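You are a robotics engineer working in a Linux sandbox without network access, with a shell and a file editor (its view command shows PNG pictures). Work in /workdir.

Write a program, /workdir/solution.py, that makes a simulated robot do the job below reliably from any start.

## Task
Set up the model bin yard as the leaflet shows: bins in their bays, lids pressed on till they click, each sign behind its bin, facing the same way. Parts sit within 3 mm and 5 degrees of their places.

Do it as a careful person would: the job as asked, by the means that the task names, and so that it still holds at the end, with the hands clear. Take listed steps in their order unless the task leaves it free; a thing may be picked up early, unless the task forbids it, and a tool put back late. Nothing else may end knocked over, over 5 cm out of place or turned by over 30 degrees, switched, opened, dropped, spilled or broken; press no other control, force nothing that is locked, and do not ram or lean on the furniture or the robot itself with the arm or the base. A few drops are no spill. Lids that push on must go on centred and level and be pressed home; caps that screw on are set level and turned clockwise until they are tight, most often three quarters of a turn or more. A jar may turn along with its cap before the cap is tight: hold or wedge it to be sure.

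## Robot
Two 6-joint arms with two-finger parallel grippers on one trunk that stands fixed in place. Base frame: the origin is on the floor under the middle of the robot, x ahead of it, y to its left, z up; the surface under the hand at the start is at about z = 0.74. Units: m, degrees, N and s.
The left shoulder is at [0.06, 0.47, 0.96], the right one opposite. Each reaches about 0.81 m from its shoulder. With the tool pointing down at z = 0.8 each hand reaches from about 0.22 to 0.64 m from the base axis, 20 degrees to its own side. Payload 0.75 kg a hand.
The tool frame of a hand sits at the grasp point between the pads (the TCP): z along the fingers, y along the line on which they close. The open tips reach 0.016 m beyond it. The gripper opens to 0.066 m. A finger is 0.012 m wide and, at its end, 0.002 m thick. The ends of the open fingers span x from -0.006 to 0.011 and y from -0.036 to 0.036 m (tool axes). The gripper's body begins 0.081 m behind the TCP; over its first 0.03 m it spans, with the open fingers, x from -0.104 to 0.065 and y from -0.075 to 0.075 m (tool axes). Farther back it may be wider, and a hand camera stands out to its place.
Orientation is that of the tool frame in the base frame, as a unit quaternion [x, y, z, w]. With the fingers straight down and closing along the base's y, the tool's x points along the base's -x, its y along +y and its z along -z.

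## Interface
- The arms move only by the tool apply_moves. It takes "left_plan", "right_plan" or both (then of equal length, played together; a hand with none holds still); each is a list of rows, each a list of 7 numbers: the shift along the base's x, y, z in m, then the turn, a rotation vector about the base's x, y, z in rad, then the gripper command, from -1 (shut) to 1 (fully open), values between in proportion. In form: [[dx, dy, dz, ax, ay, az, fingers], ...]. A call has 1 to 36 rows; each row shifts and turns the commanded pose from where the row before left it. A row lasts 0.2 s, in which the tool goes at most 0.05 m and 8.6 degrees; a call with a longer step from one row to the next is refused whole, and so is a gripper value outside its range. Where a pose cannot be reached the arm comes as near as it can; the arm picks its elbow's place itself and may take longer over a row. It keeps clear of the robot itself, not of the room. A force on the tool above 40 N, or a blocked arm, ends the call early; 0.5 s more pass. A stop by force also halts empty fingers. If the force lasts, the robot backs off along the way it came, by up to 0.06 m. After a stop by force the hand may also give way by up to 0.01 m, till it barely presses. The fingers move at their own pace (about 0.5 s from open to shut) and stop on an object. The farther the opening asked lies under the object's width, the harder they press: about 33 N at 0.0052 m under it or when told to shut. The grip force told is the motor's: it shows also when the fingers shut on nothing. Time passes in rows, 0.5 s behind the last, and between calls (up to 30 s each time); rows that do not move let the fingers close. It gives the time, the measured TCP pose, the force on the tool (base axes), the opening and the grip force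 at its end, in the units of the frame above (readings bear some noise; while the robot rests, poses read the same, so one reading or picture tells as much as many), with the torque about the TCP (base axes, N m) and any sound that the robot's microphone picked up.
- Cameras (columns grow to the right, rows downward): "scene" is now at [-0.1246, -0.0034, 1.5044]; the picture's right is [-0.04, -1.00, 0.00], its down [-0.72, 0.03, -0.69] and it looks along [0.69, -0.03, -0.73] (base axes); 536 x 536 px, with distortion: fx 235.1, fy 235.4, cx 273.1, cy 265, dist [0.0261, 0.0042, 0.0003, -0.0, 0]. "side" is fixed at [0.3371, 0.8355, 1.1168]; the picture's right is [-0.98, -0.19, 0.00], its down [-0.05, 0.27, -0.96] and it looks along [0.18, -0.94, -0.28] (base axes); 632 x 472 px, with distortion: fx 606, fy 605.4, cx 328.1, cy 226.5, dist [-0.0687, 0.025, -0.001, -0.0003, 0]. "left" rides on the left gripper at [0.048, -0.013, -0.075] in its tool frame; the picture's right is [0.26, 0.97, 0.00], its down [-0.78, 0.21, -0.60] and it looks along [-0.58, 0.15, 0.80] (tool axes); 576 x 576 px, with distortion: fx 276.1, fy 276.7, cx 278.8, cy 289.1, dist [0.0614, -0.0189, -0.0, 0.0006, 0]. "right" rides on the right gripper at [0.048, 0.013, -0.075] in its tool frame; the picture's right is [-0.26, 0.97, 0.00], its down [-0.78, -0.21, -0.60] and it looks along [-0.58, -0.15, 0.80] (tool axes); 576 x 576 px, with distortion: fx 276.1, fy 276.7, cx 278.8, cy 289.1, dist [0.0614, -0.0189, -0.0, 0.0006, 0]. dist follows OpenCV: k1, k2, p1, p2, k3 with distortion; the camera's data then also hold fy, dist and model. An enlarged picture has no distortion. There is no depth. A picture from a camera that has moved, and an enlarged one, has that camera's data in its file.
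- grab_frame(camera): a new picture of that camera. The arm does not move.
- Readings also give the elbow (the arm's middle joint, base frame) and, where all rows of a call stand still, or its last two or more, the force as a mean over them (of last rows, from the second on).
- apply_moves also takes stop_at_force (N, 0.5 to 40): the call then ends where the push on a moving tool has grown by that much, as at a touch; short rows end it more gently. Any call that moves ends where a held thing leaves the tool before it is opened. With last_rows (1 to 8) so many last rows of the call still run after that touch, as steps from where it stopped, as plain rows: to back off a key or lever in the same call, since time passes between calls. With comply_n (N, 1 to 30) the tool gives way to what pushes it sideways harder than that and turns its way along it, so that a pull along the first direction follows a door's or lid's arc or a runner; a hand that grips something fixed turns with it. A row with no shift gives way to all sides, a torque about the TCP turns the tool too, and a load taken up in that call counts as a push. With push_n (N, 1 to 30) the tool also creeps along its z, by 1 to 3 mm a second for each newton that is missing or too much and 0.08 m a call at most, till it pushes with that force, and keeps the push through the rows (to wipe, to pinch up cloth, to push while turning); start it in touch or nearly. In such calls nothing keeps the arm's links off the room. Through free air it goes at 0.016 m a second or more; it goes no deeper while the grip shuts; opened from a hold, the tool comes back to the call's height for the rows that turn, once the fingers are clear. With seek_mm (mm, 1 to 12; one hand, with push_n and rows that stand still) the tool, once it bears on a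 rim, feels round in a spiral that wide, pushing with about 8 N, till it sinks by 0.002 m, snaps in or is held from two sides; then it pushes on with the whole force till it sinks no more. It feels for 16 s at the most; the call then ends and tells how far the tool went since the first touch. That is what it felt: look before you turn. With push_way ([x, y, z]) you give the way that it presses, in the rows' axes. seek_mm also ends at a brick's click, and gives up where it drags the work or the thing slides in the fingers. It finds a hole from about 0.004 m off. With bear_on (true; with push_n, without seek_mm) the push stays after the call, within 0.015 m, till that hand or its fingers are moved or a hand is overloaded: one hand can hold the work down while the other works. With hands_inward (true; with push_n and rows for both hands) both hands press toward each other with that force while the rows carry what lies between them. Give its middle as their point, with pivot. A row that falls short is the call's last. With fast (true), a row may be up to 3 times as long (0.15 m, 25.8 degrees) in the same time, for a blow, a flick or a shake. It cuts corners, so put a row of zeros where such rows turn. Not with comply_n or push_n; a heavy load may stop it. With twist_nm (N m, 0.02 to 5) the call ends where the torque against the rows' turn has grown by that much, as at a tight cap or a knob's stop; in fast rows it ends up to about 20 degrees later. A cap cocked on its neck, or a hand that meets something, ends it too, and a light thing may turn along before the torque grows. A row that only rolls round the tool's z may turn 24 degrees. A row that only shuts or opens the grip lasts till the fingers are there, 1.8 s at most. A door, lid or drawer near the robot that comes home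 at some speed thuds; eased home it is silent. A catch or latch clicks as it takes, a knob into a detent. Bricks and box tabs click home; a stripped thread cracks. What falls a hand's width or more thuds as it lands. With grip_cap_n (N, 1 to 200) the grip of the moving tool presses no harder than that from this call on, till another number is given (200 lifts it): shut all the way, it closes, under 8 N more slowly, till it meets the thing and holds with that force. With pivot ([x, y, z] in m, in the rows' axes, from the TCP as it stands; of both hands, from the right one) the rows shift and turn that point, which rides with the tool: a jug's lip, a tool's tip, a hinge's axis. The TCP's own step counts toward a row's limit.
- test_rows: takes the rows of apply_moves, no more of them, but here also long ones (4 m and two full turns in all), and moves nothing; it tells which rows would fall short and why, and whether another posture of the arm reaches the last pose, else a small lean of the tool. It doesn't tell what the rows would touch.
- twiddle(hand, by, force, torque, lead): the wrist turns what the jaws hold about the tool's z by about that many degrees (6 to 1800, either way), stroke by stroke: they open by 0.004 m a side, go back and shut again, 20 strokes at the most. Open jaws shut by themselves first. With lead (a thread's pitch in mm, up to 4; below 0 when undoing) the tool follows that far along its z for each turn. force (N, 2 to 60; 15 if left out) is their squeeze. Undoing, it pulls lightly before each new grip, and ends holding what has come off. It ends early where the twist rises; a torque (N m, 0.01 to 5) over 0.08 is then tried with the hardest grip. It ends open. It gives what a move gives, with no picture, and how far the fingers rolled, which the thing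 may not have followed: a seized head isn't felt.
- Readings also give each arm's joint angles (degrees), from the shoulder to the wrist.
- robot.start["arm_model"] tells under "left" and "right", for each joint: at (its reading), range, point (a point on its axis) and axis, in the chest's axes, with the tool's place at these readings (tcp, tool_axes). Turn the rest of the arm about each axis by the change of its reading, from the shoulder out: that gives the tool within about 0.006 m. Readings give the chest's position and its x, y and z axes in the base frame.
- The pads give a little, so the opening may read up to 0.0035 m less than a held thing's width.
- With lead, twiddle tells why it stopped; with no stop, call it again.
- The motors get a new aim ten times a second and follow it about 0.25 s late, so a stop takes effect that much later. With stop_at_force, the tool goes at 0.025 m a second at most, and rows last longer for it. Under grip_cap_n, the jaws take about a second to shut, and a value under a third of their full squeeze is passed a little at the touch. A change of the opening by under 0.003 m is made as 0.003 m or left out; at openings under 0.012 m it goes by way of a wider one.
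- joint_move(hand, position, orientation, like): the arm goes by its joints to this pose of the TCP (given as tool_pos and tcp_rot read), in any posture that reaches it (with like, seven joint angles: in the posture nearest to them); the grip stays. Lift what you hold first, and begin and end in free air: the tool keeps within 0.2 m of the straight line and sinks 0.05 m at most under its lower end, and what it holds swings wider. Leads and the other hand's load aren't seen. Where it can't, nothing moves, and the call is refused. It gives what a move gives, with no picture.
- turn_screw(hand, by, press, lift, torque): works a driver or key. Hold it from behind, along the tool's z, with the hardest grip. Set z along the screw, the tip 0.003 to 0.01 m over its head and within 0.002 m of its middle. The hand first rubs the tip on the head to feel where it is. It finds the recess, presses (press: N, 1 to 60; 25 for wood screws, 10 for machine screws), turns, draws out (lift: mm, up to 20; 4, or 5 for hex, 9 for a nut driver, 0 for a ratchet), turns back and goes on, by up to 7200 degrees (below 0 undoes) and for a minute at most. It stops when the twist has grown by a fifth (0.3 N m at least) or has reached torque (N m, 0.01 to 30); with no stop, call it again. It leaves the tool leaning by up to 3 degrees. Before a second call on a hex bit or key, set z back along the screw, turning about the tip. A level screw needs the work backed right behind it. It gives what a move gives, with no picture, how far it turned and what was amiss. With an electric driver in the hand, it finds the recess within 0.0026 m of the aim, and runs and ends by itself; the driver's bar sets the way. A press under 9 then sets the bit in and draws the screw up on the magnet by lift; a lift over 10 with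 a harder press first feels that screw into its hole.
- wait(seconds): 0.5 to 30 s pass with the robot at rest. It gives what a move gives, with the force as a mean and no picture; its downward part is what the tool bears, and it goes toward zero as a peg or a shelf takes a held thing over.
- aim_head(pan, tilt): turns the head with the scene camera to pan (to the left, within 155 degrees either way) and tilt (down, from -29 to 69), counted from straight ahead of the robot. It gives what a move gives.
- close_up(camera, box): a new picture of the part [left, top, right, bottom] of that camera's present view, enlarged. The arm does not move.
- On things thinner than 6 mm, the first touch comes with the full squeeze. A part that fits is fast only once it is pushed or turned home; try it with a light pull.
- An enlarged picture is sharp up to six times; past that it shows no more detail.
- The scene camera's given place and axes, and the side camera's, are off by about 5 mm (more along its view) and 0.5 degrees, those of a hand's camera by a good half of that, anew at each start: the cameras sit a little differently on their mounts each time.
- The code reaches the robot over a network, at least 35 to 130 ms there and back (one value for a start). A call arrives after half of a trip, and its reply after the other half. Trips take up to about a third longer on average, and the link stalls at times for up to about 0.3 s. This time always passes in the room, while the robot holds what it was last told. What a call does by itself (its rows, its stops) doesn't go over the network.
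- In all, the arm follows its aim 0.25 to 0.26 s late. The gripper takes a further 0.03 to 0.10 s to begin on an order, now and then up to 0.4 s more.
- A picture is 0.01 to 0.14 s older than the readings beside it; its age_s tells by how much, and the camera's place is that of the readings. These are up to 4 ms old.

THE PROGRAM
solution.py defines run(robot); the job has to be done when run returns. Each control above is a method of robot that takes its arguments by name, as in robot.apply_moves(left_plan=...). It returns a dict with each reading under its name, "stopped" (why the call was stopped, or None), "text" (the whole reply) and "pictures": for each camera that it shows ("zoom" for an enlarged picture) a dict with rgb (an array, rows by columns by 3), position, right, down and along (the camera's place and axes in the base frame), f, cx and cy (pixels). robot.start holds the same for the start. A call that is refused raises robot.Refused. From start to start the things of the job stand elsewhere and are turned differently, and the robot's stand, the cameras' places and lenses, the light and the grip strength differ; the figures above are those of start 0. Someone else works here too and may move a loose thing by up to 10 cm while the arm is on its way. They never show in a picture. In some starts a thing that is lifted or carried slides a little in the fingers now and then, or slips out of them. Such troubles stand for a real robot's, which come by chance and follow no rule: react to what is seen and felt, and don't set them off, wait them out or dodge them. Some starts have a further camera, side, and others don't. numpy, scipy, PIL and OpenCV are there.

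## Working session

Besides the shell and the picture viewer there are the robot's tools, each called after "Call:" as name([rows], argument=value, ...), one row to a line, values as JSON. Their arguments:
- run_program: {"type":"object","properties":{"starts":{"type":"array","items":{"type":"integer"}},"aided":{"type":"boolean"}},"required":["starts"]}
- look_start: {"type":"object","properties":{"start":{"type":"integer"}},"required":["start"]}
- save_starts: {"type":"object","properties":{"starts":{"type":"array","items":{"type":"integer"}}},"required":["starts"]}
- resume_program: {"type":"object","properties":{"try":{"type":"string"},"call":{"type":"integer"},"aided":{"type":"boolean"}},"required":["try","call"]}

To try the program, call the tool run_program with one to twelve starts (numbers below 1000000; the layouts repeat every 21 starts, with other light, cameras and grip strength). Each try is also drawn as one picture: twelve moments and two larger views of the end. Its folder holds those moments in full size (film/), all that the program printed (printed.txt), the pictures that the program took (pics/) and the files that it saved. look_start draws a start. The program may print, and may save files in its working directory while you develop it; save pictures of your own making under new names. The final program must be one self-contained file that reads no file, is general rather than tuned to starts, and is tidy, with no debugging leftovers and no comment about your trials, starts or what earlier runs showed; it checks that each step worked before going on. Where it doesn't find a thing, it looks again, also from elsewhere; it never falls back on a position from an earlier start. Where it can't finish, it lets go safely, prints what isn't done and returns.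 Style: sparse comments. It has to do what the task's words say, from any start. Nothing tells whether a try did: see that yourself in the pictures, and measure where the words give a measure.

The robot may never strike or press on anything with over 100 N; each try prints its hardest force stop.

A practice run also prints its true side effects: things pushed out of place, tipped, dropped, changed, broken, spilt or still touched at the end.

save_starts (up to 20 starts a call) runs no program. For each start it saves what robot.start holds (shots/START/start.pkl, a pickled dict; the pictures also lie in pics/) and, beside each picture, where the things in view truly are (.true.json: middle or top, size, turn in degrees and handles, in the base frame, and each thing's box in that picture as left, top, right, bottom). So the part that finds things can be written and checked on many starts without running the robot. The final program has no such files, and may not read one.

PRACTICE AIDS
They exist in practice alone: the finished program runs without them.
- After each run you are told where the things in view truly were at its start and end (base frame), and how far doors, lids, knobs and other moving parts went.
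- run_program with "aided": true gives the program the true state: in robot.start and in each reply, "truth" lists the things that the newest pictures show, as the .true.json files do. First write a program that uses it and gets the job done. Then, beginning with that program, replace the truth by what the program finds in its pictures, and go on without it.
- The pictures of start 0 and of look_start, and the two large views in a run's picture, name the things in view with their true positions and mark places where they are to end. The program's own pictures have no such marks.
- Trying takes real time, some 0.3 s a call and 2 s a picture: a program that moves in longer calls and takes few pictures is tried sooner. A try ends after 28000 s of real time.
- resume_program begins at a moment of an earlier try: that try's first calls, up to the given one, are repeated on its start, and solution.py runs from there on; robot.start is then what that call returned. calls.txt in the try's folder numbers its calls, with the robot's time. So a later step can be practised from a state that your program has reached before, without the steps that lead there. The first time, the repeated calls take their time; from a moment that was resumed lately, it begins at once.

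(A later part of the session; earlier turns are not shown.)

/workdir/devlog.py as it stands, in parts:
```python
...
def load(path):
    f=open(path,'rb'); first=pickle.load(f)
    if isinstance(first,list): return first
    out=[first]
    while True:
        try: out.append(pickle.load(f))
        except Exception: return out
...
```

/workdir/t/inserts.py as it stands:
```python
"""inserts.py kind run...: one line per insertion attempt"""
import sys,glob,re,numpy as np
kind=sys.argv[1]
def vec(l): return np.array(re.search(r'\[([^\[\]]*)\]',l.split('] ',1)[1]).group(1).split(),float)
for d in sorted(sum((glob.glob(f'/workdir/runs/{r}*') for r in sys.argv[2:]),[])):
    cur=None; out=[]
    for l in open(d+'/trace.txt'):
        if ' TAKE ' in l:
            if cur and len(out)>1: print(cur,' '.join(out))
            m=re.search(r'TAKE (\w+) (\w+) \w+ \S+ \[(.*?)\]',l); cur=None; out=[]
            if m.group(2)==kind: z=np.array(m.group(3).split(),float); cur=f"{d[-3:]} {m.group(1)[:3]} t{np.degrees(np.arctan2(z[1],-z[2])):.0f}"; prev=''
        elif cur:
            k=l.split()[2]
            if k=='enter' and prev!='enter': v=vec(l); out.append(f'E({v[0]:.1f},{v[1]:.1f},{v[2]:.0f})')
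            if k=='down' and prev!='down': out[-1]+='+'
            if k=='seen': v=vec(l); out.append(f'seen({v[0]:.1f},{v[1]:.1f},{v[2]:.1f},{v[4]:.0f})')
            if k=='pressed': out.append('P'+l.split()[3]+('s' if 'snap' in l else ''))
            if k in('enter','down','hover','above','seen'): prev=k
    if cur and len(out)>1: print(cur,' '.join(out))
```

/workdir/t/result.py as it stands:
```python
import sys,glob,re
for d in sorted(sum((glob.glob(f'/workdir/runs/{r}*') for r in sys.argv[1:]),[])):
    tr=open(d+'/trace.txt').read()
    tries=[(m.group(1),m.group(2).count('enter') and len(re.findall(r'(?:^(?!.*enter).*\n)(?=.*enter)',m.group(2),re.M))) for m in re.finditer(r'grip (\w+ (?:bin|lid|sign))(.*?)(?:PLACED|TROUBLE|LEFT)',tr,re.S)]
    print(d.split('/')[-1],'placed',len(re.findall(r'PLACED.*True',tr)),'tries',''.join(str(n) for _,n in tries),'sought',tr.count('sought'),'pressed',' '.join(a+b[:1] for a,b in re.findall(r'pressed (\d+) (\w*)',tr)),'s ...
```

Call:
run_program(starts=[134,155,176,197,218,127,148,140])

```text
start 134: the program ran to its end; ended at 3389 s after 3840 calls; force stops 10, the hardest at 48 N; side effects: none; picture: runs/028_start134/film.png
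truly, at the start (base frame, m): bin yard base middle [0.529, -0.143, 0.76], turned 20.0 degrees; blue model bin middle [0.648, 0.252, 0.786], turned 118.0 degrees; apple core sign middle [0.69, -0.352, 0.815], turned -90.0 degrees; yellow model bin middle [0.562, 0.257, 0.786], turned 156.0 degrees; cracked cup sign middle [0.63, -0.452, 0.815], turned -90.0 degrees; red model bin middle [0.656, 0.135, 0.786], turned 16.0 degrees; light bulb sign middle [0.63, -0.352, 0.815], turned -90.0 degrees; green model bin middle [0.538, 0.128, 0.786], turned -108.0 degrees; bottle sign middle [0.69, -0.452, 0.815], turned -90.0 degrees; blue bin lid middle [0.486, -0.452, 0.76], turned -90.0 degrees; yellow bin lid middle [0.573, -0.452, 0.76], turned -90.0 degrees; red bin lid middle [0.486, -0.352, 0.76], turned -90.0 degrees; green bin lid middle [0.565, -0.361, 0.76], turned -2.0 degrees; green two-by-four brick middle [0.451, 0.65, 0.752], turned 91.0 degrees; blue two-by-two brick middle [0.511, 0.633, 0.752], turned -92.0 degrees; lid and sign board middle [0.585, -0.402, 0.755], turned -90.0 degrees
truly, at the end (base frame, m): bin yard base middle [0.327, -0.136, 0.76], turned -89.0 degrees; blue model bin middle [0.312, -0.013, 0.787], turned -90.0 degrees; apple core sign middle [0.691, -0.352, 0.815], turned -90.0 degrees; yellow model bin middle [0.312, -0.095, 0.787], turned -89.0 degrees; cracked cup sign middle [0.631, -0.452, 0.815], turned -90.0 degrees; red model bin middle [0.487, -0.297, 0.771], turned -88.0 degrees; light bulb sign middle [0.631, -0.352, 0.815], turned -90.0 degrees; green model bin middle [0.237, -0.387, 0.767], turned -94.0 degrees; bottle sign middle [0.691, -0.452, 0.815], turned -90.0 degrees; blue bin lid middle [0.487, -0.452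, 0.76], turned -90.0 degrees; yellow bin lid middle [0.574, -0.452, 0.76], turned -90.0 degrees; red bin lid middle [0.486, -0.343, 0.775], turned -91.0 degrees; green bin lid middle [0.566, -0.361, 0.76], turned -2.0 degrees; green two-by-four brick middle [0.451, 0.65, 0.752], turned 91.0 degrees; blue two-by-two brick middle [0.511, 0.633, 0.752], turned -92.0 degrees; lid and sign board middle [0.586, -0.402, 0.755], turned -90.0 degrees
the base slipped out
the red lid does not go in
the right arm was stopped on its way
the red bin is not where it was
the red bin is not where it was
the fingers missed the green bin
the green bin slipped out
Not done: red bin, green bin, blue lid, yellow lid, red lid, green lid, blue sign, yellow sign, red sign, green sign

start 155: the program ran to its end; ended at 689 s after 470 calls; force stops 0; side effects: none; picture: runs/028_start155/film.png
truly, at the start (base frame, m): bin yard base middle [0.529, -0.143, 0.76], turned 20.0 degrees; blue model bin middle [0.648, 0.252, 0.786], turned 118.0 degrees; apple core sign middle [0.69, -0.352, 0.815], turned -90.0 degrees; yellow model bin middle [0.562, 0.257, 0.786], turned 156.0 degrees; cracked cup sign middle [0.63, -0.452, 0.815], turned -90.0 degrees; red model bin middle [0.656, 0.135, 0.786], turned 16.0 degrees; light bulb sign middle [0.63, -0.352, 0.815], turned -90.0 degrees; green model bin middle [0.538, 0.128, 0.786], turned -108.0 degrees; bottle sign middle [0.69, -0.452, 0.815], turned -90.0 degrees; blue bin lid middle [0.486, -0.452, 0.76], turned -90.0 degrees; yellow bin lid middle [0.573, -0.452, 0.76], turned -90.0 degrees; red bin lid middle [0.486, -0.352, 0.76], turned -90.0 degrees; green bin lid middle [0.565, -0.361, 0.76], turned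 -2.0 degrees; lid and sign board middle [0.585, -0.402, 0.755], turned -90.0 degrees; model bin board middle [0.596, 0.176, 0.744], turned -98.0 degrees
truly, at the end (base frame, m): bin yard base middle [0.332, -0.136, 0.76], turned -90.0 degrees; blue model bin middle [0.318, -0.012, 0.787], turned -90.0 degrees; apple core sign middle [0.39, -0.013, 0.825], turned -90.0 degrees; yellow model bin middle [0.318, -0.095, 0.787], turned -90.0 degrees; cracked cup sign middle [0.39, -0.094, 0.825], turned -90.0 degrees; red model bin middle [0.318, -0.177, 0.787], turned -90.0 degrees; light bulb sign middle [0.39, -0.177, 0.825], turned -90.0 degrees; green model bin middle [0.319, -0.258, 0.787], turned -90.0 degrees; bottle sign middle [0.39, -0.258, 0.825], turned -90.0 degrees; blue bin lid middle [0.314, -0.012, 0.833], turned -89.0 degrees; yellow bin lid middle [0.314, -0.095, 0.833], turned -89.0 degrees; red bin lid middle [0.314, -0.177, 0.833], turned -90.0 degrees; green bin lid middle [0.315, -0.258, 0.833], turned -90.0 degrees; green two-by-four brick middle [0.451, 0.65, 0.752], turned 91.0 degrees; blue two-by-two brick middle [0.511, 0.633, 0.752], turned -92.0 degrees; lid and sign board middle [0.583, -0.402, 0.755], turned -90.0 degrees
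the base slipped out
the base is not where it was
The bin yard is set up.

start 176: the program ran to its end; ended at 675 s after 477 calls; force stops 1, the hardest at 40 N; side effects: none; picture: runs/028_start176/film.png
truly, at the start (base frame, m): bin yard base middle [0.529, -0.143, 0.76], turned 20.0 degrees; blue model bin middle [0.648, 0.252, 0.786], turned 118.0 degrees; apple core sign middle [0.69, -0.352, 0.815], turned -90.0 degrees; yellow model bin middle [0.562, 0.257, 0.786], turned 156.0 degrees; cracked cup sign middle [0.63, -0.452, 0.815], turned -90.0 degrees; red model bin middle [0.656, 0.135, 0.786], turned 16.0 degrees; light bulb sign middle [0.63, -0.352, 0.815], turned -90.0 degrees; green model bin middle [0.538, 0.128, 0.786], turned -108.0 degrees; bottle sign middle [0.69, -0.452, 0.815], turned -90.0 degrees; blue bin lid middle [0.486, -0.452, 0.76], turned -90.0 degrees; yellow bin lid middle [0.573, -0.452, 0.76], turned -90.0 degrees; red bin lid middle [0.486, -0.352, 0.76], turned -90.0 degrees; green bin lid middle [0.565, -0.361, 0.76], turned -2.0 degrees; green two-by-four brick middle [0.451, 0.65, 0.752], turned 91.0 degrees; blue two-by-two brick middle [0.511, 0.633, 0.752], turned -92.0 degrees; black two-by-four building plate middle [0.583, 0.619, 0.745], turned -89.0 degrees
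truly, at the end (base frame, m): bin yard base middle [0.326, -0.136, 0.76], turned -89.0 degrees; blue model bin middle [0.31, -0.012, 0.787], turned -90.0 degrees; apple core sign middle [0.383, -0.012, 0.825], turned -89.0 degrees; yellow model bin middle [0.312, -0.095, 0.787], turned -90.0 degrees; cracked cup sign middle [0.384, -0.094, 0.825], turned -89.0 degrees; red model bin middle [0.313, -0.177, 0.787], turned -90.0 degrees; light bulb sign middle [0.384, -0.176, 0.825], turned -89.0 degrees; green model bin middle [0.312, -0.259, 0.787], turned -90.0 degrees; bottle sign middle [0.385, -0.258, 0.825], turned -89.0 degrees; blue bin lid middle [0.306, -0.012, 0.833], turned -90.0 degrees; yellow bin lid middle [0.308, -0.095, 0.833], turned -90.0 degrees; red bin lid middle [0.309, -0.177, 0.833], turned -89.0 degrees; green bin lid middle [0.308, -0.259, 0.833], turned -91.0 degrees; green two-by-four brick middle [0.451, 0.65, 0.752], turned 91.0 degrees; blue two-by-two brick middle [0.511, 0.633, 0.752], turned -92.0 degrees; lid and sign board middle [0.583, -0.402, 0.755], turned -90.0 degrees
the base slipped out
The bin yard is set up.

start 197: the program ran to its end; ended at 732 s after 481 calls; force stops 0; side effects: none; picture: runs/028_start197/film.png
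truly, at the start (base frame, m): bin yard base middle [0.529, -0.143, 0.76], turned 20.0 degrees; blue model bin middle [0.648, 0.252, 0.786], turned 118.0 degrees; apple core sign middle [0.69, -0.352, 0.815], turned -90.0 degrees; yellow model bin middle [0.562, 0.257, 0.786], turned 156.0 degrees; cracked cup sign middle [0.63, -0.452, 0.815], turned -90.0 degrees; red model bin middle [0.656, 0.135, 0.786], turned 16.0 degrees; light bulb sign middle [0.63, -0.352, 0.815], turned -90.0 degrees; green model bin middle [0.538, 0.128, 0.786], turned -108.0 degrees; bottle sign middle [0.69, -0.452, 0.815], turned -90.0 degrees; blue bin lid middle [0.486, -0.452, 0.76], turned -90.0 degrees; yellow bin lid middle [0.573, -0.452, 0.76], turned -90.0 degrees; red bin lid middle [0.486, -0.352, 0.76], turned -90.0 degrees; green bin lid middle [0.565, -0.361, 0.76], turned -2.0 degrees; lid and sign board middle [0.585, -0.402, 0.755], turned -90.0 degrees; model bin board middle [0.596, 0.176, 0.744], turned -98.0 degrees
truly, at the end (base frame, m): bin yard base middle [0.335, -0.127, 0.76], turned -90.0 degrees; blue model bin middle [0.321, -0.004, 0.787], turned -90.0 degrees; apple core sign middle [0.393, -0.004, 0.825], turned -90.0 degrees; yellow model bin middle [0.321, -0.087, 0.787], turned -91.0 degrees; cracked cup sign middle [0.393, -0.086, 0.825], turned -90.0 degrees; red model bin middle [0.321, -0.168, 0.787], turned -90.0 degrees; light bulb sign middle [0.394, -0.168, 0.825], turned -90.0 degrees; green model bin middle [0.321, -0.25, 0.787], turned -90.0 degrees; bottle sign middle [0.394, -0.25, 0.825], turned -90.0 degrees; blue bin lid middle [0.317, -0.004, 0.833], turned -91.0 degrees; yellow bin lid middle [0.317, -0.087, 0.833], turned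 -91.0 degrees; red bin lid middle [0.317, -0.168, 0.833], turned -89.0 degrees; green bin lid middle [0.317, -0.25, 0.833], turned -90.0 degrees; green two-by-four brick middle [0.451, 0.65, 0.752], turned 91.0 degrees; blue two-by-two brick middle [0.511, 0.633, 0.752], turned -92.0 degrees; lid and sign board middle [0.585, -0.402, 0.755], turned -90.0 degrees
the base slipped out
the base slipped out
the green bin is not where it was
The bin yard is set up.

start 218: the program ran to its end; ended at 733 s after 517 calls; force stops 0; side effects: none; picture: runs/028_start218/film.png
truly, at the start (base frame, m): bin yard base middle [0.529, -0.143, 0.76], turned 20.0 degrees; blue model bin middle [0.648, 0.252, 0.786], turned 118.0 degrees; apple core sign middle [0.69, -0.352, 0.815], turned -90.0 degrees; yellow model bin middle [0.562, 0.257, 0.786], turned 156.0 degrees; cracked cup sign middle [0.63, -0.452, 0.815], turned -90.0 degrees; red model bin middle [0.656, 0.135, 0.786], turned 16.0 degrees; light bulb sign middle [0.63, -0.352, 0.815], turned -90.0 degrees; green model bin middle [0.538, 0.128, 0.786], turned -108.0 degrees; bottle sign middle [0.69, -0.452, 0.815], turned -90.0 degrees; blue bin lid middle [0.486, -0.452, 0.76], turned -90.0 degrees; yellow bin lid middle [0.573, -0.452, 0.76], turned -90.0 degrees; red bin lid middle [0.486, -0.352, 0.76], turned -90.0 degrees; green bin lid middle [0.565, -0.361, 0.76], turned -2.0 degrees; model bin board middle [0.596, 0.176, 0.744], turned -98.0 degrees; lid and sign board middle [0.585, -0.402, 0.755], turned -90.0 degrees
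truly, at the end (base frame, m): bin yard base middle [0.338, -0.136, 0.76], turned -91.0 degrees; blue model bin middle [0.326, -0.013, 0.787], turned -91.0 degrees; apple core sign middle [0.398, -0.014, 0.825], turned -91.0 degrees; yellow model bin middle [0.324, -0.095, 0.787], turned -91.0 degrees; cracked cup sign middle [0.397, -0.096, 0.825], turned -91.0 degrees; red model bin middle [0.323, -0.177, 0.787], turned -91.0 degrees; light bulb sign middle [0.396, -0.178, 0.825], turned -91.0 degrees; green model bin middle [0.323, -0.259, 0.787], turned -91.0 degrees; bottle sign middle [0.394, -0.26, 0.825], turned -90.0 degrees; blue bin lid middle [0.322, -0.013, 0.833], turned -91.0 degrees; yellow bin lid middle [0.32, -0.095, 0.833], turned -90.0 degrees; red bin lid middle [0.319, -0.177, 0.833], turned -90.0 degrees; green bin lid middle [0.319, -0.259, 0.833], turned -90.0 degrees; green two-by-four brick middle [0.451, 0.65, 0.752], turned 91.0 degrees; blue two-by-two brick middle [0.511, 0.633, 0.752], turned -92.0 degrees; lid and sign board middle [0.585, -0.402, 0.755], turned -90.0 degrees
the base slipped out
The bin yard is set up.

start 127: the program ran to its end; ended at 629 s after 435 calls; force stops 0; side effects: none; picture: runs/028_start127/film.png
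truly, at the start (base frame, m): bin yard base middle [0.558, -0.085, 0.76], turned -87.0 degrees; blue model bin middle [0.634, 0.297, 0.786], turned 83.0 degrees; apple core sign middle [0.69, -0.352, 0.815], turned -90.0 degrees; yellow model bin middle [0.542, 0.297, 0.786], turned -176.0 degrees; cracked cup sign middle [0.63, -0.452, 0.815], turned -90.0 degrees; red model bin middle [0.64, 0.184, 0.786], turned -1.0 degrees; light bulb sign middle [0.63, -0.352, 0.815], turned -90.0 degrees; green model bin middle [0.525, 0.204, 0.786], turned 110.0 degrees; bottle sign middle [0.69, -0.452, 0.815], turned -90.0 degrees; blue bin lid middle [0.469, -0.452, 0.76], turned -120.0 degrees; yellow bin lid middle [0.573, -0.452, 0.76], turned -90.0 degrees; red bin lid middle [0.486, -0.352, 0.76], turned -90.0 degrees; green bin lid middle [0.56, -0.371, 0.76], turned -17.0 degrees; lid and sign board middle [0.585, -0.402, 0.755], turned -90.0 degrees; model bin board middle [0.591, 0.241, 0.744], turned -96.0 degrees
truly, at the end (base frame, m): bin yard base middle [0.339, -0.142, 0.76], turned -90.0 degrees; blue model bin middle [0.326, -0.02, 0.787], turned -90.0 degrees; apple core sign middle [0.398, -0.019, 0.825], turned -90.0 degrees; yellow model bin middle [0.325, -0.101, 0.787], turned -91.0 degrees; cracked cup sign middle [0.397, -0.101, 0.825], turned -90.0 degrees; red model bin middle [0.326, -0.183, 0.787], turned -90.0 degrees; light bulb sign middle [0.396, -0.184, 0.825], turned -90.0 degrees; green model bin middle [0.325, -0.266, 0.787], turned -90.0 degrees; bottle sign middle [0.396, -0.265, 0.825], turned -90.0 degrees; blue bin lid middle [0.322, -0.02, 0.833], turned -91.0 degrees; yellow bin lid middle [0.321, -0.101, 0.833], turned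 -91.0 degrees; red bin lid middle [0.322, -0.183, 0.833], turned -89.0 degrees; green bin lid middle [0.321, -0.266, 0.833], turned -90.0 degrees; green two-by-four brick middle [0.451, 0.65, 0.752], turned 91.0 degrees; blue two-by-two brick middle [0.511, 0.633, 0.752], turned -92.0 degrees; lid and sign board middle [0.584, -0.402, 0.755], turned -90.0 degrees
the base slipped out
The bin yard is set up.

start 148: the program ran to its end; ended at 688 s after 495 calls; force stops 0; side effects: none; picture: runs/028_start148/film.png
truly, at the start (base frame, m): bin yard base middle [0.558, -0.085, 0.76], turned -87.0 degrees; blue model bin middle [0.634, 0.297, 0.786], turned 83.0 degrees; apple core sign middle [0.69, -0.352, 0.815], turned -90.0 degrees; yellow model bin middle [0.542, 0.297, 0.786], turned -176.0 degrees; cracked cup sign middle [0.63, -0.452, 0.815], turned -90.0 degrees; red model bin middle [0.64, 0.184, 0.786], turned -1.0 degrees; light bulb sign middle [0.63, -0.352, 0.815], turned -90.0 degrees; green model bin middle [0.525, 0.204, 0.786], turned 110.0 degrees; bottle sign middle [0.69, -0.452, 0.815], turned -90.0 degrees; blue bin lid middle [0.469, -0.452, 0.76], turned -120.0 degrees; yellow bin lid middle [0.573, -0.452, 0.76], turned -90.0 degrees; red bin lid middle [0.486, -0.352, 0.76], turned -90.0 degrees; green bin lid middle [0.56, -0.371, 0.76], turned -17.0 degrees; green two-by-four brick middle [0.451, 0.65, 0.752], turned 91.0 degrees; blue two-by-two brick middle [0.511, 0.633, 0.752], turned -92.0 degrees; black two-by-four building plate middle [0.583, 0.619, 0.745], turned -89.0 degrees
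truly, at the end (base frame, m): bin yard base middle [0.339, -0.141, 0.76], turned -91.0 degrees; blue model bin middle [0.327, -0.017, 0.787], turned -91.0 degrees; apple core sign middle [0.399, -0.018, 0.825], turned -90.0 degrees; yellow model bin middle [0.326, -0.099, 0.787], turned -90.0 degrees; cracked cup sign middle [0.397, -0.101, 0.825], turned -91.0 degrees; red model bin middle [0.324, -0.181, 0.787], turned -90.0 degrees; light bulb sign middle [0.396, -0.183, 0.825], turned -91.0 degrees; green model bin middle [0.324, -0.264, 0.787], turned -91.0 degrees; bottle sign middle [0.395, -0.264, 0.825], turned -91.0 degrees; blue bin lid middle [0.323, -0.017, 0.833], turned -91.0 degrees; yellow bin lid middle [0.322, -0.099, 0.833], turned -91.0 degrees; red bin lid middle [0.32, -0.181, 0.833], turned -91.0 degrees; green bin lid middle [0.32, -0.264, 0.833], turned -91.0 degrees; green two-by-four brick middle [0.451, 0.65, 0.752], turned 91.0 degrees; blue two-by-two brick middle [0.511, 0.633, 0.752], turned -92.0 degrees; lid and sign board middle [0.584, -0.402, 0.755], turned -90.0 degrees
the base slipped out
the yellow lid is not where it was
The bin yard is set up.

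start 140: the program ran to its end; ended at 710 s after 488 calls; force stops 0; side effects: none; picture: runs/028_start140/film.png
truly, at the start (base frame, m): bin yard base middle [0.508, -0.114, 0.76], turned 160.0 degrees; blue model bin middle [0.641, 0.282, 0.786], turned -78.0 degrees; apple core sign middle [0.687, -0.333, 0.815], turned -88.0 degrees; yellow model bin middle [0.529, 0.27, 0.786], turned -166.0 degrees; cracked cup sign middle [0.631, -0.435, 0.815], turned -88.0 degrees; red model bin middle [0.659, 0.19, 0.786], turned 117.0 degrees; light bulb sign middle [0.627, -0.335, 0.815], turned -88.0 degrees; green model bin middle [0.542, 0.156, 0.786], turned 24.0 degrees; bottle sign middle [0.691, -0.433, 0.815], turned -88.0 degrees; blue bin lid middle [0.488, -0.441, 0.76], turned -88.0 degrees; yellow bin lid middle [0.575, -0.437, 0.76], turned -88.0 degrees; red bin lid middle [0.484, -0.341, 0.76], turned -88.0 degrees; green bin lid middle [0.571, -0.337, 0.76], turned -88.0 degrees; model bin board middle [0.586, 0.223, 0.744], turned -86.0 degrees
truly, at the end (base frame, m): bin yard base middle [0.337, -0.145, 0.76], turned -92.0 degrees; blue model bin middle [0.328, -0.022, 0.787], turned -92.0 degrees; apple core sign middle [0.399, -0.024, 0.825], turned -91.0 degrees; yellow model bin middle [0.324, -0.104, 0.787], turned -92.0 degrees; cracked cup sign middle [0.397, -0.106, 0.825], turned -92.0 degrees; red model bin middle [0.323, -0.185, 0.787], turned -92.0 degrees; light bulb sign middle [0.394, -0.188, 0.825], turned -92.0 degrees; green model bin middle [0.319, -0.267, 0.787], turned -93.0 degrees; bottle sign middle [0.392, -0.27, 0.825], turned -91.0 degrees; blue bin lid middle [0.324, -0.022, 0.833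], turned -92.0 degrees; yellow bin lid middle [0.32, -0.104, 0.833], turned -91.0 degrees; red bin lid middle [0.319, -0.185, 0.833], turned -91.0 degrees; green bin lid middle [0.315, -0.267, 0.833], turned -93.0 degrees; green two-by-four brick middle [0.451, 0.65, 0.752], turned 91.0 degrees; blue two-by-two brick middle [0.511, 0.633, 0.752], turned -92.0 degrees; black two-by-four building plate middle [0.582, 0.619, 0.745], turned -89.0 degrees
The bin yard is set up.
```

```bash
cd /workdir && ./py t/result.py 028 | cut -c1-420; grep -n -E 'TAKE|grip|PLACED|TROUBLE|LEFT|pressed|!' runs/028_start134/trace.txt | cut -c1-150 | head -70
```

```text
028_start127 placed 12 tries 111121111111 sought 0 pressed 18s 18s 18s 18s slides 3 ['[28 52s] TROUBLE the base slipped out', '[435 628s] cpu 87 MB 305']
028_start134 placed 4 tries 221121200 sought 2 pressed  slides 4 ['[27 52s] TROUBLE the base slipped out', '[172 269s] PLACED yellow bin False [-4.1 -1.2  3.  -0.7  7.9 -0. ]', '[444 679s] TROUBLE the red lid does not go in ', '[453 712s] TROUBLE the right arm was stopped on its way ', '[471 745s] LEFT red lid ', '[474 754s] TROUBLE the red bin is not where it was ', '[489 798s] TROUBLE the red bin is not where it wa
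028_start140 placed 12 tries 111312111211 sought 0 pressed 18s 18s 18s 18s slides 3 ['[488 710s] cpu 96 MB 306']
028_start148 placed 12 tries 111122211331 sought 0 pressed 18s 18 24s 18s 18s slides 3 ['[30 52s] TROUBLE the base slipped out', '[307 448s] TROUBLE the yellow lid is not where it was ', '[495 688s] cpu 88 MB 306']
028_start155 placed 12 tries 111112111111 sought 0 pressed 18 24s 18s 18s 18s slides 4 ['[25 51s] TROUBLE the base slipped out', '[41 79s] TROUBLE the base is not where it was ', '[470 688s] cpu 101 MB 315']
028_start176 placed 12 tries 111111211112 sought 0 pressed 18s 18s 18s 18s slides 4 ['[27 49s] TROUBLE the base slipped out', '[477 675s] cpu 94 MB 306']
028_start197 placed 12 tries 111111111211 sought 0 pressed 18s 18s 18s 18s slides 5 ['[25 51s] TROUBLE the base slipped out', '[46 80s] TROUBLE the base slipped out', '[108 171s] TROUBLE the green bin is not where it was ', '[481 732s] cpu 118 MB 325']
028_start218 placed 12 tries 1312112111122 sought 0 pressed 18s 18s 18s 18s slides 4 ['[27 53s] TROUBLE the base slipped out', '[170 252s] PLACED yellow bin False [-1.3 -1.1  3.  -1.4  3.1  0.4]', '[517 733s] cpu 103 MB 309']
27:[21 44s] grip base 0.031 [-0.5 -1.4 -0.4  0.1  0.4  0.3]
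30:[27 52s]    ! ['stopped in row 8 (right hand): the held thing left the tool; the commanded pose is now the measured one']
31:[27 52s] TROUBLE the base slipped out
47:[48 88s] grip base 0.0278 [-1.4  0.5  0.  -0.1  0.1  0.1]
61:[72 118s] grip base 0.0278 [-0.4  0.3 -0.1 -0.1 -0.2  0.1]
75:[92 143s] TAKE green bin True 23.678054947677794 [ 0.     0.174 -0.985] 0.047
95:[103 161s] grip green bin 0.0464 [-0.8 -0.1 -0.2  0.2  0.2  0.1]
188:[132 209s] PLACED green bin True [0. 0. 0. 0. 0. 0.]
189:[132 209s] TAKE blue bin True 18.88712028736684 [ 0.    -0.342 -0.94 ] 0.047
197:[135 216s] TAKE yellow bin True 20.746775584070193 [ 0.    -0.342 -0.94 ] 0.047
205:[137 221s] TAKE yellow bin True 20.966924626836963 [ 0.     0.423 -0.906] 0.047
218:[145 235s] grip yellow bin 0.0461 [ 2.2 -1.4  2.  -0.3 -0.4 -0.4]
265:[172 269s] PLACED yellow bin False [-4.1 -1.2  3.  -0.7  7.9 -0. ]
266:[172 269s] TAKE yellow bin True 23.86139468478101 [ 0.     0.174 -0.985] 0.047
272:[175 274s] TAKE yellow bin True 20.909404849640005 [ 0.     0.174 -0.985] 0.047
283:[182 290s] grip yellow bin 0.0462 [-0.7  0.7  1.5 -0.3  0.   0.2]
310:[197 310s] PLACED yellow bin True [0. 0. 0. 0. 0. 0.]
311:[197 310s] TAKE blue bin True 14.385464255855272 [-0.    -0.423 -0.906] 0.047
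324:[206 330s] grip blue bin 0.0467 [-1.4  0.1 -1.2  0.2  0.7  0.2]
355:[225 356s] PLACED blue bin True [0. 0. 0. 0. 0. 0.]
356:[225 356s] TAKE red bin True 2.2182434560341227 [ 0.226 -0.574 -0.787] 0.049666666666666665
367:[234 371s] grip red bin 0.0522 [-2.   1.1 -2.8  0.2  0.2 -0.3]
417:[264 410s] PLACED red bin True [0. 0. 0. 0. 0. 0.]
426:[276 435s] grip base 0.0278 [-1.3  1.   0.9  0.1 -0.  -0.2]
443:[302 470s] TAKE red lid True 21.193509323472632 [-0.  0. -1.] 0.011
453:[310 486s] grip red lid 0.0109 [-0.   0.9 -0.3  0.1  0.1 -0.3]
485:[330 510s]    ! ['heard: snap']
532:[362 548s]    ! ['stopped in row 4 (right hand): the force on the tool passed its limit at 40 N (the readings are from after the stop); the comman
536:[365 552s]    ! ['stopped in row 4 (right hand): the force on the tool passed its limit at 48 N (the readings are from after the stop); the comman
538:[366 570s]    ! ['the right tool went since the first touch: [-0.0004, -0.0069, 0.0015]']
565:[384 591s]    ! ['stopped in row 4 (right hand): the force on the tool passed its limit at 41 N (the readings are from after the stop); the comman
595:[403 612s]    ! ['stopped in row 4 (right hand): the force on the tool passed its limit at 40 N (the readings are from after the stop); the comman
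600:[407 618s]    ! ['stopped in row 4 (right hand): the force on the tool passed its limit at 43 N (the readings are from after the stop); the comman
632:[428 642s]    ! ['stopped in row 4 (right hand): the force on the tool passed its limit at 40 N (the readings are from after the stop); the comman
635:[430 661s]    ! ['the right tool went since the first touch: [-0.0041, -0.0027, -0.0003]']
653:[443 677s]    ! ['stopped in row 4 (right hand): the force on the tool passed its limit at 42 N (the readings are from after the stop); the comman
655:[444 679s] TROUBLE the red lid does not go in 
685:[453 712s]    ! ['stopped in row 27 (right hand): the force on the tool passed its limit at 40 N (the readings are from after the stop); the comma
686:[453 712s] TROUBLE the right arm was stopped on its way 
705:[465 737s]    ! ['stopped in row 4 (right hand): the force on the tool passed its limit at 40 N (the readings are from after the stop); the comman
706:[468 741s]    ! ['stopped in row 3 (right hand): the force on the tool passed its limit at 40 N (the readings are from after the stop); the comman
707:[471 745s] LEFT red lid 
708:[471 745s] TAKE red bin True 22.45952436005293 [ 0.     0.174 -0.985] 0.047
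717:[474 754s] TROUBLE the red bin is not where it was 
739:[483 767s] TAKE green bin True 18.22648818016094 [ 0.     0.643 -0.766] 0.047
749:[485 784s] TAKE red bin True 9.222469310555688 [-0.     0.574 -0.819] 0.047
769:[489 798s] TROUBLE the red bin is not where it was 
791:[498 810s] TAKE red bin True 7.971312198235752 [ 0.     0.788 -0.616] 0.047
801:[500 826s] TAKE green bin True -23.224449582876517 [ 0.788  0.    -0.616] 0.048
812:[506 837s] grip green bin 0.0526 [-0.2  0.4  1.6 -0.   0.1  0.2]
813:[508 840s] TROUBLE the fingers missed the green bin 
831:[517 850s] TAKE green bin False -inf [ 0.866  0.    -0.5  ] 0.048
842:[525 887s] grip green bin 0.0525 [ 2.   0.7  1.1 -0.1 -0.9  0.2]
845:[528 891s]    ! ['stopped in row 6 (right hand): the held thing left the tool; the commanded pose is now the measured one']
846:[528 891s] TROUBLE the green bin slipped out 
866:[537 901s] TAKE green bin True 4.175862298299454 [ 0.147 -0.707 -0.692] 0.049
872:[540 912s] TAKE green bin True 7.082303052956718 [-0.156  0.624 -0.766] 0.04933333333333334
878:[542 915s] TAKE green bin True 5.580114191222912 [ 0.156 -0.624 -0.766] 0.04933333333333334
892:[557 927s] TAKE green bin True 5.85912937868088 [ 0.156 -0.624 -0.766] 0.04933333333333334
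903:[572 936s] TAKE green bin True 5.932322586255188 [ 0.156 -0.624 -0.766] 0.04933333333333334
917:[587 947s] TAKE green bin True 6.08827082876935 [ 0.156 -0.624 -0.766] 0.04933333333333334
934:[602 957s] TAKE green bin True 6.100762385085456 [ 0.156 -0.624 -0.766] 0.04933333333333334
948:[617 967s] TAKE green bin True 5.9967328181605515 [ 0.156 -0.624 -0.766] 0.04933333333333334
965:[632 978s] TAKE green bin True 6.011085348434857 [ 0.156 -0.624 -0.766] 0.04933333333333334
976:[647 987s] TAKE green bin True 5.81425426008482 [ 0.156 -0.624 -0.766] 0.04933333333333334
987:[662 997s] TAKE green bin True 5.788447464482598 [ 0.156 -0.624 -0.766] 0.04933333333333334
998:[677 1007s] TAKE green bin True 5.726547330321726 [ 0.156 -0.624 -0.766] 0.04933333333333334
1009:[692 1017s] TAKE green bin True 5.614676111353915 [ 0.156 -0.624 -0.766] 0.04933333333333334
1020:[707 1027s] TAKE green bin True 5.645529992957751 [ 0.156 -0.624 -0.766] 0.04933333333333334
1031:[722 1037s] TAKE green bin True 5.706842108186646 [ 0.156 -0.624 -0.766] 0.04933333333333334
```

```bash
cd /workdir && sed -n 443,540p runs/028_start134/trace.txt | grep -v -- '-> ' | cut -c1-130
```

```text
[302 470s] TAKE red lid True 21.193509323472632 [-0.  0. -1.] 0.011
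[305 480s]    red lid 0.97 154 0.89 [  3.5 -10.3   0.5   0.4   1.3  -1.3]
[305 480s]    blue lid 0.97 76 0.91 [  2.  -10.1   0.6   0.1   0.2  -1. ]
[305 480s]    yellow lid 0.0 0 0.0 [0. 0. 0. 0. 0. 0.]
[305 480s]    green lid 0.67 58 0.92 [  3.8 -10.5  -0.1  -0.    0.1  -1.1]
[307 482s]    red lid 0.93 162 0.91 [ 0.3 -0.2 -0.4  0.1  0.6  0.1]
[310 486s] grip red lid 0.0109 [-0.   0.9 -0.3  0.1  0.1 -0.3]
[312 487s]    red lid 0.88 154 0.9 [-0.   0.2  0.7 -0.4 -1.  -0.1]
[314 491s]   base right 1.0 260 [-0.6  0.6 -0.1 -0.   0.  -0.1]
[314 491s]    red lid 0.9 137 0.93 [ 0.1 -0.   0.1  0.1  0.3  0. ]
[316 493s]   base right 0.99 244 [ 0.   0.1  0.2  0.   0.1 -0. ]
[316 493s]    red lid 0.84 118 0.93 [ 0.9  0.4  1.5  2.2  1.3 -0.4]
[316 493s] above [ 2.2 -1.2 13.5  1.9  0.8 -0.5]
[319 496s]   base right 0.99 252 [0.2 0.2 0.1 0.  0.  0. ]
[319 496s]    red lid 0.82 116 0.93 [ 0.4  0.4  1.   1.4 -0.8  0. ]
[319 496s] above [ 1.6 -0.3 13.   1.2 -0.8 -0.2]
[320 498s] hover [-0.2 -0.6 10.3  0.2 -0.1 -0.2]
[321 499s] enter [-1.   0.7  4.4  0.4 -0.2 -0.2] [-1.9 -0.7  8.9]
[322 501s] enter [-0.5  1.2  4.1  0.5 -0.4 -0.2] [-1.8 -2.9 14.5]
[324 502s]   base right 0.95 202 [0.1 0.  0.1 0.  0.  0. ]
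[324 502s]    red lid 0.7 101 0.92 [ 0.7  0.6  2.2  3.3 -1.9  0.3]
[326 504s]   base right 0.89 158 [ 0.2  0.   0.1  0.   0.  -0. ]
[326 504s]    red lid 0.67 86 0.94 [-0.6 -0.5 -1.1 -1.1  1.  -0.3]
[326 504s] above [-0.2 -1.8 10.2 -1.3  0.9 -0.2]
[327 506s] hover [-0.3  0.8 11.9 -0.   0.1 -0.2]
[328 507s] hover [-0.1  0.  10.4  0.2 -0.1 -0.1]
[329 508s] enter [ 0.8  1.6  5.7  0.7 -0.6  0.1] [-1.1 -0.2 12.2]
[330 510s]    ! ['heard: snap']
[330 510s] enter [ 0.6  4.4  4.2  1.  -1.   0. ] [-2. -1. 20.]
[332 511s]   base right 0.99 181 [ 0.   0.1 -0.1  0.   0.  -0. ]
[332 511s]    red lid 0.68 95 0.91 [-0.3  0.1 -0.8  0.2  1.2 -0.2]
[335 514s]   base right 0.95 197 [-0.2 -0.2 -0.1 -0.   0.   0. ]
[335 514s]    red lid 0.68 87 0.91 [-0.1 -0.2  0.   0.6 -0.1 -0.6]
[335 514s] above [-0.2 -2.9 11.2  0.3  0.1 -0.9]
[336 516s] hover [ 0.4 -0.9 10.5  0.1  0.3  0.3]
[337 517s] hover [ 1.2  0.3 10.7  0.1  0.1  0.1]
[338 519s] hover [ 1.3  1.1 10.5  0.  -0.3 -0. ]
[339 520s] hover [ 1.4  1.4 10.1 -0.  -0.5 -0. ]
[340 522s] hover [-1.2 -0.5 10.4  0.   0.  -0.1]
[341 523s] hover [-0.6 -0.1 10.3  0.3 -0.1  0.1]
[342 525s] enter [-0.   5.7  9.   1.4 -0.8  0.3] [-1.6  3.2 22.9]
[343 526s] enter [ 0.3 12.3  7.3  2.4 -1.6  0.5] [-1.4  3.3 28.5]
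[345 528s]   base right 0.99 183 [ 0.  -0.2  0.2  0.   0.   0. ]
[345 528s]    red lid 0.73 111 0.87 [ 1.2  0.1  2.1 -4.9 -2.5  1.7]
[348 531s]   base right 0.98 197 [ 0.1  0.1  0.1  0.   0.1 -0. ]
[348 531s]    red lid 0.67 94 0.87 [ 0.5  0.3  0.3  0.8 -1.5 -0.3]
[348 531s] above [ 4.  -1.2 12.8  0.7 -1.4 -0.7]
[351 534s]   base right 0.98 197 [ 0.1 -0.   0.1  0.   0.  -0. ]
[351 534s]    red lid 0.66 93 0.87 [ 0.4  0.3  0.3  0.6 -1.   0.3]
[351 534s] above [ 4.6 -1.1 12.9  0.8 -1.2  0.1]
[354 537s]   base right 0.99 194 [-0.1  0.   0.1  0.   0.  -0. ]
[354 537s]    red lid 0.62 88 0.88 [ 0.4  0.2  0.4  0.6 -1.   0.2]
[354 537s] above [ 4.7 -0.4 13.2  0.8 -1.2  0.1]
[357 540s]   base right 0.98 191 [-0.2  0.2  0.1  0.   0.   0. ]
[357 540s]    red lid 0.63 91 0.86 [ 0.6  0.6  1.2  1.8 -1.2 -0.3]
[357 540s] above [ 3.8  0.1 14.6  2.  -1.4 -0.6]
[358 542s] hover [ 3.7  1.2 14.5  0.6 -0.7 -0.2]
[359 543s] hover [ 3.1  0.8 14.4  0.3 -0.4 -0. ]
[360 545s] hover [ 3.3  0.8 14.3  0.4 -0.5 -0. ]
[361 546s] hover [ 3.9  1.2 14.1  0.5 -0.6 -0.4]
[362 548s]    ! ['stopped in row 4 (right hand): the force on the tool passed its limit at 40 N (the readings are from after the s
[362 548s] hover [ 5.1  1.3 14.4  0.7 -0.7 -0.4]
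[363 549s] hover [ 6.   1.2 14.5  0.8 -1.  -0.4]
[364 551s] enter [ 8.   8.8 12.5  1.8 -2.  -0.3] [ 0.6  0.3 29.1]
[365 552s]    ! ['stopped in row 4 (right hand): the force on the tool passed its limit at 48 N (the readings are from after the s
[365 552s] enter [ 8.6 10.7 12.6  2.2 -2.4 -0.2] [-0.3  0.5  3.9]
[366 570s]    ! ['the right tool went since the first touch: [-0.0004, -0.0069, 0.0015]']
[366 570s] sought [ 9.5  5.4 14.2  3.8 -3.5  0.5] [5.4 7.3 9.2]
[368 571s]   base right 0.98 184 [ 0.2 -0.1 -0.1 -0.   0.  -0. ]
```

```bash
cd /workdir && ./py t/rep.py 028_start134 used 314 316 319 324 >/dev/null 2>&1; ./py - <<'EOF'
import cv2,devlog,glob,collections
m=cv2.imread('/tmp/m.png'); h=m.shape[0]//2
t=[m[y*h+130:y*h+530,x*h+180:x*h+620] for y in (0,1) for x in (0,1)]
import numpy as np
cv2.imwrite('/tmp/m2.png',cv2.resize(np.vstack([np.hstack(t[:2]),np.hstack(t[2:])]),None,fx=1.3,fy=1.3))
c=collections.Counter()
for d in glob.glob('/workdir/runs/028*'):
    for n,k,r in devlog.load(d+'/calls.pkl'):
        if 'heard' in r.get('text',''): c[n,str(r.get('heard'))[:40]]+=1
print(c)
EOF
./py t/inserts.py lid 022 023 024 028 | cut -c1-170 | awk 'gsub(/E\(/,"E(")>1'
```

```text
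Counter({('apply_moves', 'snap'): 29})
100 gre t-20 E(3.1,1.1,2)+ P18 P24 P30 E(-0.1,-0.3,1) P18s
107 blu t0 E(0.6,3.8,5) E(0.4,0.6,4)+ P18s
107 yel t-15 E(1.7,4.4,5) E(1.6,2.6,5) E(0.8,3.9,4) E(0.9,-0.3,2)+ P18s
107 gre t-15 E(0.5,6.2,4)+ P18 P24 P30 E(1.9,2.8,5) E(1.6,-0.7,2)+ P18 P24s
108 yel t-20 E(5.0,1.0,6) E(1.4,0.5,3)+ P18s
100 blu t0 E(0.0,1.1,2)+ seen(1.6,2.1,2.1,-0) E(-0.0,0.1,2)+ seen(2.2,2.1,2.3,-0) E(-1.4,1.2,4)+ seen(2.5,2.9,3.2,0) E(0.3,2.5,5) E(1.3,0.5,3)+ seen(1.7,1.8,2.8,-0) P18s
107 red t0 E(2.2,1.4,2)+ seen(0.9,2.8,1.4,1) E(0.4,1.3,2)+ seen(-1.0,1.7,0.8,1) P18s
107 yel t-15 E(0.4,-0.3,3)+ seen(1.0,2.7,2.4,-0) E(0.3,-0.5,3)+ seen(1.1,2.0,2.3,-0) P18s
107 gre t-15 E(1.5,3.9,4) E(3.2,6.6,7) E(0.6,-1.3,2) seen(0.8,1.6,2.5,1) P18 P24s
112 gre t-15 E(2.1,-0.0,3) seen(2.0,-3.0,3.3,0) E(0.8,2.2,1) seen(0.9,-0.1,1.7,-1) P18s
114 red t0 E(0.4,2.7,4) seen(4.2,4.9,5.6,-2) E(-0.1,1.1,4) seen(1.4,2.6,4.0,-0) E(0.5,-1.4,5) E(0.5,2.0,4) E(-1.0,-1.0,2) seen(0.2,-0.4,1.6,-0) P18 P24 P30s
115 blu t0 E(-0.4,0.1,3)+ seen(0.8,2.5,3.2,-0) E(0.3,1.2,4)+ seen(1.4,1.7,2.8,-0) P18 P24s
117 blu t0 E(-0.2,-0.1,5) E(-0.3,-0.6,2)+ seen(-0.3,-0.0,2.2,-1) P18s
118 gre t-15 E(1.1,0.9,2)+ seen(2.0,1.7,2.0,-1) E(0.2,0.7,2)+ seen(1.6,1.5,1.7,-1) P18s
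121 red t0 E(-1.0,-1.1,4) seen(-3.4,-1.3,3.1,4) E(1.9,-0.6,2)+ seen(0.6,-0.6,1.7,-1) P18s
123 blu t0 E(-0.9,1.4,4) E(0.6,0.9,3)+ seen(-0.8,0.9,2.4,-0) P18s
127 red t0 E(-2.9,-2.0,4) E(0.6,0.4,1) seen(0.9,1.6,1.3,-1) P18s
134 red t0 E(-1.0,0.7,4) E(0.8,1.6,6) E(-0.0,5.7,9) E(8.0,8.8,12) E(4.9,2.5,12) E(6.8,7.3,13) E(3.6,9.4,11) E(3.9,7.7,9)
140 blu t0 E(1.0,2.1,3)+ seen(1.8,2.0,2.6,-0) E(0.1,1.9,2)+ seen(1.1,1.8,2.2,0) P18s
148 red t0 E(0.7,0.7,3)+ seen(1.4,2.3,2.6,-0) E(0.4,0.2,2)+ seen(0.1,1.9,2.2,-0) P18s
148 blu t0 E(1.4,-0.3,3)+ seen(1.3,2.2,2.6,-0) E(1.6,0.1,2)+ seen(0.9,1.7,2.6,-0) P18 P24s
148 gre t0 E(0.8,0.5,2)+ seen(3.7,0.5,2.9,-2) E(1.1,-1.0,2)+ seen(1.2,-0.6,1.7,0) P18s
155 blu t0 E(0.6,-0.5,2)+ seen(2.6,-2.7,4.0,-2) E(-0.1,1.2,2)+ seen(2.1,-0.8,3.8,-1) P18s
176 gre t0 E(-3.4,-2.9,4) E(-0.1,-1.0,3)+ seen(0.4,0.0,2.4,2) P18s
218 blu t0 E(-1.2,-0.3,2)+ seen(2.5,0.7,3.5,-2) E(0.8,0.3,2)+ seen(2.3,0.5,3.8,-2) P18s
```

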